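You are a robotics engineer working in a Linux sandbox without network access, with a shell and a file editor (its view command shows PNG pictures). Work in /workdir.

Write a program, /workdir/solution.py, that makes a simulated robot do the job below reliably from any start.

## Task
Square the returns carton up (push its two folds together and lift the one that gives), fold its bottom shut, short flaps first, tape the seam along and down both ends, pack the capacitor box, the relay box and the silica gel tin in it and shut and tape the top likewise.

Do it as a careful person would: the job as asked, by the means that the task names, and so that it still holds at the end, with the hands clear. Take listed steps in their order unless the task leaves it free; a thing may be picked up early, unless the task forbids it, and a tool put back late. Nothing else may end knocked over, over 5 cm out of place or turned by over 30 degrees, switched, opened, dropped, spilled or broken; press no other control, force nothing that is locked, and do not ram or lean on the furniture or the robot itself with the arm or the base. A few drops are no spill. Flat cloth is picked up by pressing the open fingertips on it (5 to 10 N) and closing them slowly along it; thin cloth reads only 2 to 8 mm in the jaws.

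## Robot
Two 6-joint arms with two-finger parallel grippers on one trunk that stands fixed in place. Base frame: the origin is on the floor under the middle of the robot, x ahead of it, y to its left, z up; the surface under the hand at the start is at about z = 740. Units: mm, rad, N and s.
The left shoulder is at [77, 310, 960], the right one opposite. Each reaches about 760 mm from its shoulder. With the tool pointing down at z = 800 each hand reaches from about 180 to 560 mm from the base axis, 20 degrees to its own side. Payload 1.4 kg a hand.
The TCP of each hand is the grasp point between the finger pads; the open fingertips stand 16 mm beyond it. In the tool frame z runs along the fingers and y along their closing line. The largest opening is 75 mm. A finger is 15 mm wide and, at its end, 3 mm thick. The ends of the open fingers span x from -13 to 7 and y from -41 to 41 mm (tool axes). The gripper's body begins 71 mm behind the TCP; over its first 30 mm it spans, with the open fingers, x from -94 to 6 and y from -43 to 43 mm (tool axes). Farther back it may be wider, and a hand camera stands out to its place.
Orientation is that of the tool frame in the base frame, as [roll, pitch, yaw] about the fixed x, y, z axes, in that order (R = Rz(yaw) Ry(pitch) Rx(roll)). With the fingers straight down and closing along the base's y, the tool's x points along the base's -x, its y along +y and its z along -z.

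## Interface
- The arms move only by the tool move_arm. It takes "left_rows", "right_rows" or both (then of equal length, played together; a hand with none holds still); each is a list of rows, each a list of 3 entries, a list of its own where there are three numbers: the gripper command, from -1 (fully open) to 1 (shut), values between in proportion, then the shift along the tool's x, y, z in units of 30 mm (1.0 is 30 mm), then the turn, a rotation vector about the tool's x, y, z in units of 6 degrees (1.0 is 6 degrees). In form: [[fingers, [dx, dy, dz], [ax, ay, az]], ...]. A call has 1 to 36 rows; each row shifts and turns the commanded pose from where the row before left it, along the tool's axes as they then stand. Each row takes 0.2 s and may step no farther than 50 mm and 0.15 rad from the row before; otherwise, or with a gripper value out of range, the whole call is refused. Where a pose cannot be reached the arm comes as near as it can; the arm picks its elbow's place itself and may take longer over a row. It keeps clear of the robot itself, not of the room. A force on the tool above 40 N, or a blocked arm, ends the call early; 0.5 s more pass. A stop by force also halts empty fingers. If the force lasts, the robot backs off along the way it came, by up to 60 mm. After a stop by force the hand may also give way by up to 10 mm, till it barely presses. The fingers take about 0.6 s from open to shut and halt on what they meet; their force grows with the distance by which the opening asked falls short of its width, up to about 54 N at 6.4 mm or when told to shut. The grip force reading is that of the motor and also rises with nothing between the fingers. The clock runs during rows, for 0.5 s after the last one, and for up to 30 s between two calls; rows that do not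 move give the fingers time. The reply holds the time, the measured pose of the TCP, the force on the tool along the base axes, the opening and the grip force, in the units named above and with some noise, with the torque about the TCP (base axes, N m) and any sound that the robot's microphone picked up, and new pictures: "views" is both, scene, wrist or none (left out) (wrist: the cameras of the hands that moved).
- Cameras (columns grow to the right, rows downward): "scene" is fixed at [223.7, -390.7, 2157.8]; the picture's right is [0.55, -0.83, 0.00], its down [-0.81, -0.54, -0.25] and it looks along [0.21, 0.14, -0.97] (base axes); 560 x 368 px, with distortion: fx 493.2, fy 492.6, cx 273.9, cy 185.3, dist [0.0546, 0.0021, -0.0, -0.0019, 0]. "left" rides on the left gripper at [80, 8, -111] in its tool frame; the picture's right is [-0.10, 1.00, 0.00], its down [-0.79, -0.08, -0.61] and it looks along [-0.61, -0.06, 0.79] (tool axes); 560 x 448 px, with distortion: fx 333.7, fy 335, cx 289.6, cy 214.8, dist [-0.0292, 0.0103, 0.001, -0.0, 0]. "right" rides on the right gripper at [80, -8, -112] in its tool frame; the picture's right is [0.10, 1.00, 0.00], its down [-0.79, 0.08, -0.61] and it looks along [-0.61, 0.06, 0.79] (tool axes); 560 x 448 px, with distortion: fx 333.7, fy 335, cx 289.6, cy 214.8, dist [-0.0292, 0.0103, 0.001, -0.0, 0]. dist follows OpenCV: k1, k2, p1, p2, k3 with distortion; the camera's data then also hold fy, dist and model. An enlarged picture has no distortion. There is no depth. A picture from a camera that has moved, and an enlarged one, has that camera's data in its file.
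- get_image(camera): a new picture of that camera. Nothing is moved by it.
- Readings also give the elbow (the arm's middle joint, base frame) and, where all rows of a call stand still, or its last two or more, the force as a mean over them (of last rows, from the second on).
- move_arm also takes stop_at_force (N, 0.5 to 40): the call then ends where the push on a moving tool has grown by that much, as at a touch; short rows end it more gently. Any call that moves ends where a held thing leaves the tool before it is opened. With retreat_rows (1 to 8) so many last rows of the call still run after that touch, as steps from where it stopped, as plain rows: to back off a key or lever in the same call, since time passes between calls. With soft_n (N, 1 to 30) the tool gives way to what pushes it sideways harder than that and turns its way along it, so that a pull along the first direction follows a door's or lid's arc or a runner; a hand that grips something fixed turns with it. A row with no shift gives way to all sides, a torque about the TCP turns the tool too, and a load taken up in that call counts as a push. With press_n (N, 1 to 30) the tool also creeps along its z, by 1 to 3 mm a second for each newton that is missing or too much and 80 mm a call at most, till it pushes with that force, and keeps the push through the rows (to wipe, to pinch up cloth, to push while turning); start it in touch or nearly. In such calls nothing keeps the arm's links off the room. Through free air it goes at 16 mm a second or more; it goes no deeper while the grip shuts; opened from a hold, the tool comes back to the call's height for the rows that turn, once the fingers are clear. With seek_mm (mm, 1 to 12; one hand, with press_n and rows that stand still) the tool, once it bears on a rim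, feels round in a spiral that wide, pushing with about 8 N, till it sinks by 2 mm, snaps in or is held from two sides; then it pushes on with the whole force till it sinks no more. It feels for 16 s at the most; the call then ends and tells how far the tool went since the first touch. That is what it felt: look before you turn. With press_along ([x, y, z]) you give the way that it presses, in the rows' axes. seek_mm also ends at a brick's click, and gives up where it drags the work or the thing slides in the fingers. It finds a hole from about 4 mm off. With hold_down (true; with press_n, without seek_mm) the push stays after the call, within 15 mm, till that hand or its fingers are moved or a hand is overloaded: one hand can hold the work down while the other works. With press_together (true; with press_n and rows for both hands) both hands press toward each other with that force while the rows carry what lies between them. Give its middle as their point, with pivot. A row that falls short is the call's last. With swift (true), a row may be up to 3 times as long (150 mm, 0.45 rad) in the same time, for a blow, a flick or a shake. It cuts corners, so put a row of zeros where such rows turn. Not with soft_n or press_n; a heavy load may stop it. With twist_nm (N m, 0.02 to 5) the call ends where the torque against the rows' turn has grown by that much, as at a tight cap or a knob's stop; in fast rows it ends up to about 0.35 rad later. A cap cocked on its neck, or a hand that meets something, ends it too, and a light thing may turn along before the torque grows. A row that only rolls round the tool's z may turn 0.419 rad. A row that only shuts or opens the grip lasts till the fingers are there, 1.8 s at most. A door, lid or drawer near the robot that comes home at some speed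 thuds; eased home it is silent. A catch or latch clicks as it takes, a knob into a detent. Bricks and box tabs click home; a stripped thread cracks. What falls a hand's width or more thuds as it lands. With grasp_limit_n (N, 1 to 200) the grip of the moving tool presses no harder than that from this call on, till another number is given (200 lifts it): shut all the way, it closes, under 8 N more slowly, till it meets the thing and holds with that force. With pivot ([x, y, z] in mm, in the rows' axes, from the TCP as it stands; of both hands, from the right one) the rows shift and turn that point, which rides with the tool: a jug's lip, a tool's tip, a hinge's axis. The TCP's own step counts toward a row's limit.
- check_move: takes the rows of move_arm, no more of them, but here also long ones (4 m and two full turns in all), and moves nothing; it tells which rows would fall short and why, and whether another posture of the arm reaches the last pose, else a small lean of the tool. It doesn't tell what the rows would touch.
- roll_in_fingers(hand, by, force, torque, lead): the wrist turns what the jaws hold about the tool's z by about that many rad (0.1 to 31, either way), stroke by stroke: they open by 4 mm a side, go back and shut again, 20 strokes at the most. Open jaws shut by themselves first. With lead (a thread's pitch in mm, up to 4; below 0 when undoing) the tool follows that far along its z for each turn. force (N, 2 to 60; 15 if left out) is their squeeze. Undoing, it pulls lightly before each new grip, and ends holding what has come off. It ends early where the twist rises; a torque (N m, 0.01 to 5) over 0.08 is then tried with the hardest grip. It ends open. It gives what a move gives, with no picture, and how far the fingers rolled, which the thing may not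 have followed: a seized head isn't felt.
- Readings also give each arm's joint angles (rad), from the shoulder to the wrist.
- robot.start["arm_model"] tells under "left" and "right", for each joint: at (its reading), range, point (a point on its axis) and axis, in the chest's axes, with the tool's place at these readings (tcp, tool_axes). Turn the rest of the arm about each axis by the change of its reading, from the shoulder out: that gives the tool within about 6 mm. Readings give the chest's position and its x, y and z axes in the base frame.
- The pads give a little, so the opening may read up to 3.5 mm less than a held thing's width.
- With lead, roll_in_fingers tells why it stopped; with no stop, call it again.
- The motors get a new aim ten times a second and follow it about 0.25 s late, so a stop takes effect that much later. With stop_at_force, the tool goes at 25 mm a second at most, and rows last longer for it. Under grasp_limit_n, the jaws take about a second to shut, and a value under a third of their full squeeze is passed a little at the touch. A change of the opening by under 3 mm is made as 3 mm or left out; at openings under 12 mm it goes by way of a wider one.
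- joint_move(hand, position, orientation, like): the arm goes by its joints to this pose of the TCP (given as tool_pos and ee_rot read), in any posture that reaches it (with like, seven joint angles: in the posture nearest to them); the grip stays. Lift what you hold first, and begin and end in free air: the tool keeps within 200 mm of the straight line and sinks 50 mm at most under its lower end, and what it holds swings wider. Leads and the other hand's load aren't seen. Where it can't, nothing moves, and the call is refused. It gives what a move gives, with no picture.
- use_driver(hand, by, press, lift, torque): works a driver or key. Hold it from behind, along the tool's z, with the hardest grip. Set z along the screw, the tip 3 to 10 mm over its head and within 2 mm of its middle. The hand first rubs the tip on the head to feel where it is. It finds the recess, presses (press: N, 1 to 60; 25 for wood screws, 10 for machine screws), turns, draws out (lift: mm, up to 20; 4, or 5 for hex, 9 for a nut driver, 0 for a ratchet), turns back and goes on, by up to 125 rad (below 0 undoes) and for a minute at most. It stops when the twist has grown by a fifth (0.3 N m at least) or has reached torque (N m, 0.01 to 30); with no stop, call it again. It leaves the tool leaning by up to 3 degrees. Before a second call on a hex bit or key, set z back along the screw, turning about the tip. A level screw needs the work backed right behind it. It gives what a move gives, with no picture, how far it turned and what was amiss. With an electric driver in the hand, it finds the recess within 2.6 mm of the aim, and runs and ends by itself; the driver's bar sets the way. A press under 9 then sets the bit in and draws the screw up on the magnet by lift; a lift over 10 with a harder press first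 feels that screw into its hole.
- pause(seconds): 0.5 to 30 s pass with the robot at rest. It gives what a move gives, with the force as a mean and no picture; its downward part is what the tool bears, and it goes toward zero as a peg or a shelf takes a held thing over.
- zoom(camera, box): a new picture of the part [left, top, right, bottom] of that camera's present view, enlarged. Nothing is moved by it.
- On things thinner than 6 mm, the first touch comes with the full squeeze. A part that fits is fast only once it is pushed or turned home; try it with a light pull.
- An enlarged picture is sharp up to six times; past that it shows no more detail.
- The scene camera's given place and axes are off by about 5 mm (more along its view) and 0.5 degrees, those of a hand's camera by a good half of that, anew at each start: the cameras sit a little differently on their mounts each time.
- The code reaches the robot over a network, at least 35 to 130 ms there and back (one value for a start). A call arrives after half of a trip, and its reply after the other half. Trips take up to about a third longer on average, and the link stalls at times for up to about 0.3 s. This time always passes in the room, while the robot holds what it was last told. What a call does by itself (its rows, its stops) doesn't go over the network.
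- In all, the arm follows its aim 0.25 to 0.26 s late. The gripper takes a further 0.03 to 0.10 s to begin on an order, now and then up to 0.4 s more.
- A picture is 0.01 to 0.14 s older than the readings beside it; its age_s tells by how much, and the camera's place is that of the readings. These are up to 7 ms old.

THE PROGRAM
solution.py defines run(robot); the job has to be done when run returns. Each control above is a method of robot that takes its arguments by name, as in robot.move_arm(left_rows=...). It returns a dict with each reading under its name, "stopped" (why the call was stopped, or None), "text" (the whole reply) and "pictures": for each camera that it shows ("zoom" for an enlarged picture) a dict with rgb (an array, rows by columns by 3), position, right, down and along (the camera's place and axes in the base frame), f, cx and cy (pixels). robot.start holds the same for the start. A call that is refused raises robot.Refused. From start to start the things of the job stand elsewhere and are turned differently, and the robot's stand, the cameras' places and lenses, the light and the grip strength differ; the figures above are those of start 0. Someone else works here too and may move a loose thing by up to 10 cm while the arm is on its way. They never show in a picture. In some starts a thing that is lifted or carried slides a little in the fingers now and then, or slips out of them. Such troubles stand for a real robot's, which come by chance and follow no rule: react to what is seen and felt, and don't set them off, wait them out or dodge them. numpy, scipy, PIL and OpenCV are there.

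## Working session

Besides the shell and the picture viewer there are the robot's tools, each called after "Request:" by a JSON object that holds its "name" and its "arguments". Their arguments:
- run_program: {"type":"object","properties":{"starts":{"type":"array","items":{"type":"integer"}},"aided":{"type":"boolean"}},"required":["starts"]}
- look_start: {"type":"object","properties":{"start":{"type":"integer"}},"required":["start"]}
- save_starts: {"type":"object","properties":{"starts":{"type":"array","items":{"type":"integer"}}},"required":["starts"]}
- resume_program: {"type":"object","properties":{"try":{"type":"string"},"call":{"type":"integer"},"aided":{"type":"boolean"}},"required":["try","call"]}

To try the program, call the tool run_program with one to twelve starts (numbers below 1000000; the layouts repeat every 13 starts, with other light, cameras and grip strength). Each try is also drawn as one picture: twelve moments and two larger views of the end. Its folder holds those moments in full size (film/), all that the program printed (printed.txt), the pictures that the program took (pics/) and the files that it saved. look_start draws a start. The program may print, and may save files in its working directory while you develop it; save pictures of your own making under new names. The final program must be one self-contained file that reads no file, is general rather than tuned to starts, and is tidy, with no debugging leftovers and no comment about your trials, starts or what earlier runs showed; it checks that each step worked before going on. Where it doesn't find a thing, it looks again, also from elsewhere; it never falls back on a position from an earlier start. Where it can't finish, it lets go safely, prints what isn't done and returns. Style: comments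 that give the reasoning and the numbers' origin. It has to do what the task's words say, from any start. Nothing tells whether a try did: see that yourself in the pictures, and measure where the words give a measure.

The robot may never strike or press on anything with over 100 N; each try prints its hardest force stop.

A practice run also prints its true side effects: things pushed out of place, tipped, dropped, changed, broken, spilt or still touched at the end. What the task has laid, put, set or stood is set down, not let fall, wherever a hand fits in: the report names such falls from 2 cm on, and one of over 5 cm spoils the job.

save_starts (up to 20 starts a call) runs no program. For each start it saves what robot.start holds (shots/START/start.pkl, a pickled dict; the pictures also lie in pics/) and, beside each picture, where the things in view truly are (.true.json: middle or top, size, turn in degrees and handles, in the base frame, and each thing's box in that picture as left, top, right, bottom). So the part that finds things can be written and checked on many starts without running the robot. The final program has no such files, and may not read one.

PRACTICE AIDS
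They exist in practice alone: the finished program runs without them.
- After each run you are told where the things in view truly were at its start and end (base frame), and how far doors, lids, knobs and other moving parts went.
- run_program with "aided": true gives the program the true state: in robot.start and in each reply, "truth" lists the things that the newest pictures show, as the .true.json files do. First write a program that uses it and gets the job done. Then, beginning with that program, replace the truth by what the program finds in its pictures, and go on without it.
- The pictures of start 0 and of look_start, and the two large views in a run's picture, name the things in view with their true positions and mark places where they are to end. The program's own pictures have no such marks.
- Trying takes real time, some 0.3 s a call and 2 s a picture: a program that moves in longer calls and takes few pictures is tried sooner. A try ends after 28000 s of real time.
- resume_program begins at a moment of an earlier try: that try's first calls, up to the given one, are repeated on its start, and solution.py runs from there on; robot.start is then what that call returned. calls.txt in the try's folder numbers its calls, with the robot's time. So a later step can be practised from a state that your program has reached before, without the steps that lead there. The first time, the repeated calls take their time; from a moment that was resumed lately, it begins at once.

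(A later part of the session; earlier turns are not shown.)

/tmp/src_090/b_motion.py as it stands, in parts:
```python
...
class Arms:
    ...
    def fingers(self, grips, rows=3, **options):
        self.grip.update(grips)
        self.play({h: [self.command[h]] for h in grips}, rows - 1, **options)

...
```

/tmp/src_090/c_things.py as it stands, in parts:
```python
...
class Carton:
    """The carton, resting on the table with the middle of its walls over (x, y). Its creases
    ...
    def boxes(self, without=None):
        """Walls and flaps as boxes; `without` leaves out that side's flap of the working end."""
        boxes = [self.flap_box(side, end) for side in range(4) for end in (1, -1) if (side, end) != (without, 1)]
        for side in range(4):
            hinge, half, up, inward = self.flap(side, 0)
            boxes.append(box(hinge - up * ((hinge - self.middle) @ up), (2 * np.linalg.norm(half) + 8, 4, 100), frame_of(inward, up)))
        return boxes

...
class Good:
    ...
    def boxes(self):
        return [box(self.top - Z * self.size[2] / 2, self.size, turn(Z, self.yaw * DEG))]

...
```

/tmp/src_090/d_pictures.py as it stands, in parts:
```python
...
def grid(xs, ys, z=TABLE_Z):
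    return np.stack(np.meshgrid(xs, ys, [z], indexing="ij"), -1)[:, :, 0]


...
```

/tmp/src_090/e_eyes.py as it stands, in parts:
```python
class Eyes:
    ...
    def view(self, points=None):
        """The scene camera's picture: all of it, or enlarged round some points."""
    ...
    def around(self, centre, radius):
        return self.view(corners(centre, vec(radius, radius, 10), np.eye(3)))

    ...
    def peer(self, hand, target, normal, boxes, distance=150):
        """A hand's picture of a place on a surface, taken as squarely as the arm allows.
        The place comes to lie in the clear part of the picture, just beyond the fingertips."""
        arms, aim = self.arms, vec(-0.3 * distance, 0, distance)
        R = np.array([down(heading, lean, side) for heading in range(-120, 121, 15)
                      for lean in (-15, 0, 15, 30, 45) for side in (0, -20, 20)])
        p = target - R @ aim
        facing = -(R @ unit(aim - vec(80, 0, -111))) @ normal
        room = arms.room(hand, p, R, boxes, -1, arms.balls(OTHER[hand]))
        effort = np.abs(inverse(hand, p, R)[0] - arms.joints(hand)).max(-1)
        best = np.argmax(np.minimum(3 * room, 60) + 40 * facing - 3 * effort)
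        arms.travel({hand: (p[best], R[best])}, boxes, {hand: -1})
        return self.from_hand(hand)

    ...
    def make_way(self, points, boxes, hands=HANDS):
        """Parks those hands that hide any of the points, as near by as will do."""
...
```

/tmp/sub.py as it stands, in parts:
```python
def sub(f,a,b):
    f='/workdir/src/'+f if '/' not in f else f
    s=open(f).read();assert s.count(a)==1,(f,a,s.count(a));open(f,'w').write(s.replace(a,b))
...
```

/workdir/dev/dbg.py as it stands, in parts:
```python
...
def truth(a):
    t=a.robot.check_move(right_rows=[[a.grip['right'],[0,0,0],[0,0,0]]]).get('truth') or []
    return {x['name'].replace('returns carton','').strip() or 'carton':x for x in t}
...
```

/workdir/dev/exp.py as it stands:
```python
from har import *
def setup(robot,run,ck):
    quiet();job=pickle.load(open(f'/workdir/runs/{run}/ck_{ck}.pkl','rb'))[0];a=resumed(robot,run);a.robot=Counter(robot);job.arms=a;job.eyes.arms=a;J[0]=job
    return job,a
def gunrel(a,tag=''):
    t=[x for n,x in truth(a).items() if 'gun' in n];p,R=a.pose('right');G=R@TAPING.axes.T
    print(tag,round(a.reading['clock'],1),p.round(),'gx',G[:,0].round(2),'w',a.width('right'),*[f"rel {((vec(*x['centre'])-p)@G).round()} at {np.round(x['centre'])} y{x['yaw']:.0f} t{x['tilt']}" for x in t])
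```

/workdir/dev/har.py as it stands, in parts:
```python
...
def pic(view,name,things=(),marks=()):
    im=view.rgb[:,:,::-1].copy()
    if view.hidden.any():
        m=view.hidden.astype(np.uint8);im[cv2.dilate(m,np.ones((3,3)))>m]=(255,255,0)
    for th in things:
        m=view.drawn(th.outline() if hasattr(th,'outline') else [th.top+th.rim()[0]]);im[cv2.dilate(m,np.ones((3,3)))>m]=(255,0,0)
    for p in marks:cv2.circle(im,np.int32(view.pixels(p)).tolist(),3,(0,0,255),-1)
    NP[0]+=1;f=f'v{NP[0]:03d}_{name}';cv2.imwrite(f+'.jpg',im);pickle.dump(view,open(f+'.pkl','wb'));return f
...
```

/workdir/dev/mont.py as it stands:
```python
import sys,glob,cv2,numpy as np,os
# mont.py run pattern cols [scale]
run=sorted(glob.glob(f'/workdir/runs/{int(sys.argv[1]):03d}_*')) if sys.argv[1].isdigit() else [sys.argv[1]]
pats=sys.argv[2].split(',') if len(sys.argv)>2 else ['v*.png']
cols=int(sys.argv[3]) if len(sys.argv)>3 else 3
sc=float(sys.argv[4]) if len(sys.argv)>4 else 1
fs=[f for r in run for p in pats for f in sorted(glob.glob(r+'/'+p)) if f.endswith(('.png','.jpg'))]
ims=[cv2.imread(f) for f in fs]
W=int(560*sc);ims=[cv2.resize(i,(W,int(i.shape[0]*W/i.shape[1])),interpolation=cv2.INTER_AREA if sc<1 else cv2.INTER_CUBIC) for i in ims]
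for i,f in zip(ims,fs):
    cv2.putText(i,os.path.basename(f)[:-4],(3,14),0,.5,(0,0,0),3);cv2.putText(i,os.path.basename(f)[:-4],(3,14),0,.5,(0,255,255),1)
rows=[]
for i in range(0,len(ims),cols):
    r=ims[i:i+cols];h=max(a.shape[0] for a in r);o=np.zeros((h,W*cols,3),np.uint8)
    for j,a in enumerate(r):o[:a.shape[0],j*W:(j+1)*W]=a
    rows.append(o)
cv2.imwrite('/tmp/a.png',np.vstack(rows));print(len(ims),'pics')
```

```bash
cd /workdir; cat > solution.py <<'E'
import sys; sys.path.insert(0,'/workdir/dev')
from exp import *
def run(robot):
    job,a=setup(robot,'090_start114',7)
    job.carton=Carton(455,-180,41,flaps=SHUT);job.gun=None;a.unsure=set(HANDS)
    a.fingers({'right':-1});job.eyes.make_way(grid(np.arange(500,800,50),np.arange(-700,-400,50)),job.boxes())
    v=job.eyes.view();t=[x for n,x in truth(a).items() if 'gun' in n][0];print(t);c=vec(*t['centre']);pic(v,'all')
    pic(job.eyes.around(c,200),'zoom')
    for d in(190,260,320):
        try:pic(job.eyes.peer('right',c,Z,job.boxes()+[box(c,(320,320,60))],d),'hand')
        except Exception as e:print(e)
E
```

```text
(no output)
```

Request:
{"name": "resume_program", "arguments": {"try": "090_start114", "call": 238, "aided": true}}

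```text
start 114: the program crashed; ended at 559 s after 5 calls; force stops 0; side effects: none; picture: runs/094_start114/film.png
truly, at the start (base frame, mm): returns carton middle [425.0, -95.0, 742.0], turned -68.0 degrees; capacitor box middle [579.0, 131.0, 769.0], turned 138.0 degrees; returns carton inside top [383.0, -112.0, 828.0], turned -68.0 degrees; relay box middle [448.0, 200.0, 766.0], turned -92.0 degrees; silica gel tin middle [369.0, 128.0, 771.0], turned -112.0 degrees; returns carton left bottom flap middle [328.0, -96.0, 749.0], turned to 0.0 degrees (shut 90.0, open 0.0); returns carton front bottom flap middle [337.0, -130.0, 742.0], turned to 0.0 degrees (shut 90.0, open 0.0); returns carton left wall middle [412.0, -63.0, 749.0], turned to 2.0 degrees (shut 90.0, open 0.0); returns carton back bottom flap middle [400.0, -288.0, 752.0], turned to 0.0 degrees (shut 90.0, open 0.0); returns carton left top flap middle [495.0, -30.0, 749.0], turned to 0.0 degrees (shut 90.0, open 0.0); returns carton front top flap middle [512.0, -61.0, 742.0], turned to 0.0 degrees (shut 90.0, open 0.0); returns carton back wall middle [487.0, -253.0, 752.0], turned to 178.0 degrees (shut 90.0, open 0.0); returns board middle [446.0, 200.0, 744.0], turned -92.0 degrees; returns carton back top flap middle [574.0, -219.0, 752.0], turned to 0.0 degrees (shut 90.0, open 0.0)
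truly, at the end (base frame, mm): returns carton middle [390.0, -237.0, 876.0], turned -48.0 degrees; capacitor box middle [579.0, 131.0, 769.0], turned 138.0 degrees; returns carton inside top [455.0, -179.0, 921.0], turned -48.0 degrees; relay box middle [448.0, 200.0, 766.0], turned -92.0 degrees; silica gel tin middle [369.0, 128.0, 771.0], turned -112.0 degrees; returns board middle [446.0, 200.0, 744.0], turned -92.0 degrees; returns carton left wall middle [375.0, -89.0, 876.0], turned to 89.3 degrees (shut 90.0, open 0.0); returns carton left bottom flap middle [403.0, -121.0, 923.0], turned to 89.9 degrees (shut 90.0, open 0.0); returns carton left top flap middle [376.0, -89.0, 787.0], turned to 0.6 degrees (shut 90.0, open 0.0); returns carton back bottom flap middle [489.0, -152.0, 928.0], turned to 88.9 degrees (shut 90.0, open 0.0); returns carton back wall middle [522.0, -123.0, 876.0], turned to 90.7 degrees (shut 90.0, open 0.0)
truly, parts that move: returns carton left bottom flap turns from 90 (shut) to 0 (open) degrees: 0 at the start, -18.9 to 121.9 on the way, 89.9 at the end; returns carton front bottom flap turns from 90 (shut) to 0 (open) degrees: 0 at the start, -10.5 to 90.3 on the way, 90.2 at the end; returns carton left wall turns from 90 (shut) to 0 (open) degrees: 2 at the start, 2 to 130 on the way, 89.3 at the end; returns carton back bottom flap turns from 90 (shut) to 0 (open) degrees: 0 at the start, -8.4 to 90.1 on the way, 88.9 at the end; returns carton left top flap turns from 90 (shut) to 0 (open) degrees: 0 at the start, 0 to 3.4 on the way, 0.6 at the end; returns carton front top flap turns from 90 (shut) to 0 (open) degrees: 0 at the start, -4.2 to 5.3 on the way, -0.7 at the end; returns carton back wall turns from 90 (shut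) to 0 (open) degrees: 178 at the start, 50 to 178 on the way, 90.7 at the end; returns carton back top flap turns from 90 (shut) to 0 (open) degrees: 0 at the start, -0.4 to 5.3 on the way, 1.6 at the end
Traceback (most recent call last):
  File "solution.py", line 7, in run
    v=job.eyes.view();t=[x for n,x in truth(a).items() if 'gun' in n][0];print(t);c=vec(*t['centre']);pic(v,'all')
                        ~~~~~~~~~~~~~~~~~~~~~~~~~~~~~~~~~~~~~~~~~~~~~^^^
IndexError: list index out of range
```

```bash
cd /workdir; python3 - <<'E'
import sys;sys.path.insert(0,'dev')
from sub import *
sub('e_eyes.py',"for lean in (-15, 0, 15, 30, 45) for side in (0, -20, 20)])","for lean in range(-15, 76, 15) for side in (0, -20, 20)])")
E
cat > solution.py <<'E'
import sys; sys.path.insert(0,'/workdir/dev')
from exp import *
def run(robot):
    job,a=setup(robot,'090_start114',7)
    job.carton=Carton(455,-180,41,flaps=SHUT);job.gun=None;a.unsure=set(HANDS)
    a.fingers({'right':-1});c=vec(700,-560,760)
    for d in(190,260,320,400):
        try:
            pic(job.eyes.peer('right',c,Z,job.boxes()+[box(c,(320,320,60))],d),'hand');t=[x for n,x in truth(a).items() if 'gun' in n][0];print(t);c=vec(*t['centre'])
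        except Exception as e:print(e)
E
```

```text
(no output)
```

Request:
{"name": "resume_program", "arguments": {"try": "090_start114", "call": 238, "aided": true}}

```text
start 114: the program ran to its end; ended at 567 s after 14 calls; force stops 0; side effects: none; picture: runs/095_start114/film.png
truly, at the start (base frame, mm): returns carton middle [425.0, -95.0, 742.0], turned -68.0 degrees; capacitor box middle [579.0, 131.0, 769.0], turned 138.0 degrees; returns carton inside top [383.0, -112.0, 828.0], turned -68.0 degrees; relay box middle [448.0, 200.0, 766.0], turned -92.0 degrees; silica gel tin middle [369.0, 128.0, 771.0], turned -112.0 degrees; returns carton left bottom flap middle [328.0, -96.0, 749.0], turned to 0.0 degrees (shut 90.0, open 0.0); returns carton front bottom flap middle [337.0, -130.0, 742.0], turned to 0.0 degrees (shut 90.0, open 0.0); returns carton left wall middle [412.0, -63.0, 749.0], turned to 2.0 degrees (shut 90.0, open 0.0); returns carton back bottom flap middle [400.0, -288.0, 752.0], turned to 0.0 degrees (shut 90.0, open 0.0); returns carton left top flap middle [495.0, -30.0, 749.0], turned to 0.0 degrees (shut 90.0, open 0.0); returns carton front top flap middle [512.0, -61.0, 742.0], turned to 0.0 degrees (shut 90.0, open 0.0); returns carton back wall middle [487.0, -253.0, 752.0], turned to 178.0 degrees (shut 90.0, open 0.0); returns board middle [446.0, 200.0, 744.0], turned -92.0 degrees; returns carton back top flap middle [574.0, -219.0, 752.0], turned to 0.0 degrees (shut 90.0, open 0.0)
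truly, at the end (base frame, mm): returns carton middle [390.0, -237.0, 876.0], turned -48.0 degrees; capacitor box middle [579.0, 131.0, 769.0], turned 138.0 degrees; returns carton inside top [455.0, -179.0, 921.0], turned -48.0 degrees; relay box middle [448.0, 200.0, 766.0], turned -92.0 degrees; silica gel tin middle [369.0, 128.0, 771.0], turned -112.0 degrees; returns carton front bottom flap middle [423.0, -208.0, 927.0], turned to 90.2 degrees (shut 90.0, open 0.0); returns carton left bottom flap middle [403.0, -121.0, 923.0], turned to 89.9 degrees (shut 90.0, open 0.0); returns carton left wall middle [375.0, -89.0, 876.0], turned to 89.3 degrees (shut 90.0, open 0.0); returns carton right bottom flap middle [508.0, -239.0, 923.0], turned to 89.9 degrees (shut 90.0, open 0.0); returns carton back bottom flap middle [489.0, -152.0, 928.0], turned to 88.9 degrees (shut 90.0, open 0.0); returns board middle [446.0, 200.0, 744.0], turned -92.0 degrees; returns carton front top flap middle [390.0, -237.0, 783.0], turned to -0.7 degrees (shut 90.0, open 0.0); returns carton right wall middle [537.0, -271.0, 876.0], turned to 89.3 degrees (shut 90.0, open 0.0); returns carton left top flap middle [376.0, -89.0, 787.0], turned to 0.6 degrees (shut 90.0, open 0.0); returns carton back wall middle [522.0, -123.0, 876.0], turned to 90.7 degrees (shut 90.0, open 0.0); returns carton back top flap middle [521.0, -124.0, 783.0], turned to 1.6 degrees (shut 90.0, open 0.0)
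truly, parts that move: returns carton left bottom flap turns from 90 (shut) to 0 (open) degrees: 0 at the start, 0 to 89.9 on the way, 89.9 at the end; returns carton front bottom flap turns from 90 (shut) to 0 (open) degrees: 0 at the start, 0 to 90.2 on the way, 90.2 at the end; returns carton left wall turns from 90 (shut) to 0 (open) degrees: 2 at the start, 2 to 89.3 on the way, 89.3 at the end; returns carton back bottom flap turns from 90 (shut) to 0 (open) degrees: 0 at the start, 0 to 88.9 on the way, 88.9 at the end; returns carton left top flap turns from 90 (shut) to 0 (open) degrees: 0 at the start, 0 to 0.6 on the way, 0.6 at the end; returns carton front top flap turns from 90 (shut) to 0 (open) degrees: 0 at the start, -0.7 to 0 on the way, -0.7 at the end; returns carton back wall turns from 90 (shut) to 0 (open) degrees: 178 at the start, 90.7 to 178 on the way, 90.7 at the end; returns carton back top flap turns from 90 (shut) to 0 (open) degrees: 0 at the start, 0 to 1.6 on the way, 1.6 at the end
```

```bash
cd /workdir; tail -n 2 runs/095_start114/out.txt | cut -c1-250; python3 dev/mont.py runs '095_start114/v*_hand.jpg' 2 0.9
```

```text
{'name': 'red tape gun', 'centre': [432.0, -550.0, 769.0], 'size': [307.0, 125.0, 58.0], 'yaw': 44.0, 'tilt': 0, 'foot_top_z': [740.0, 798.0], 'handles': [[376.0, -627.0, 769.0]]}
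list index out of range
4 pics
```

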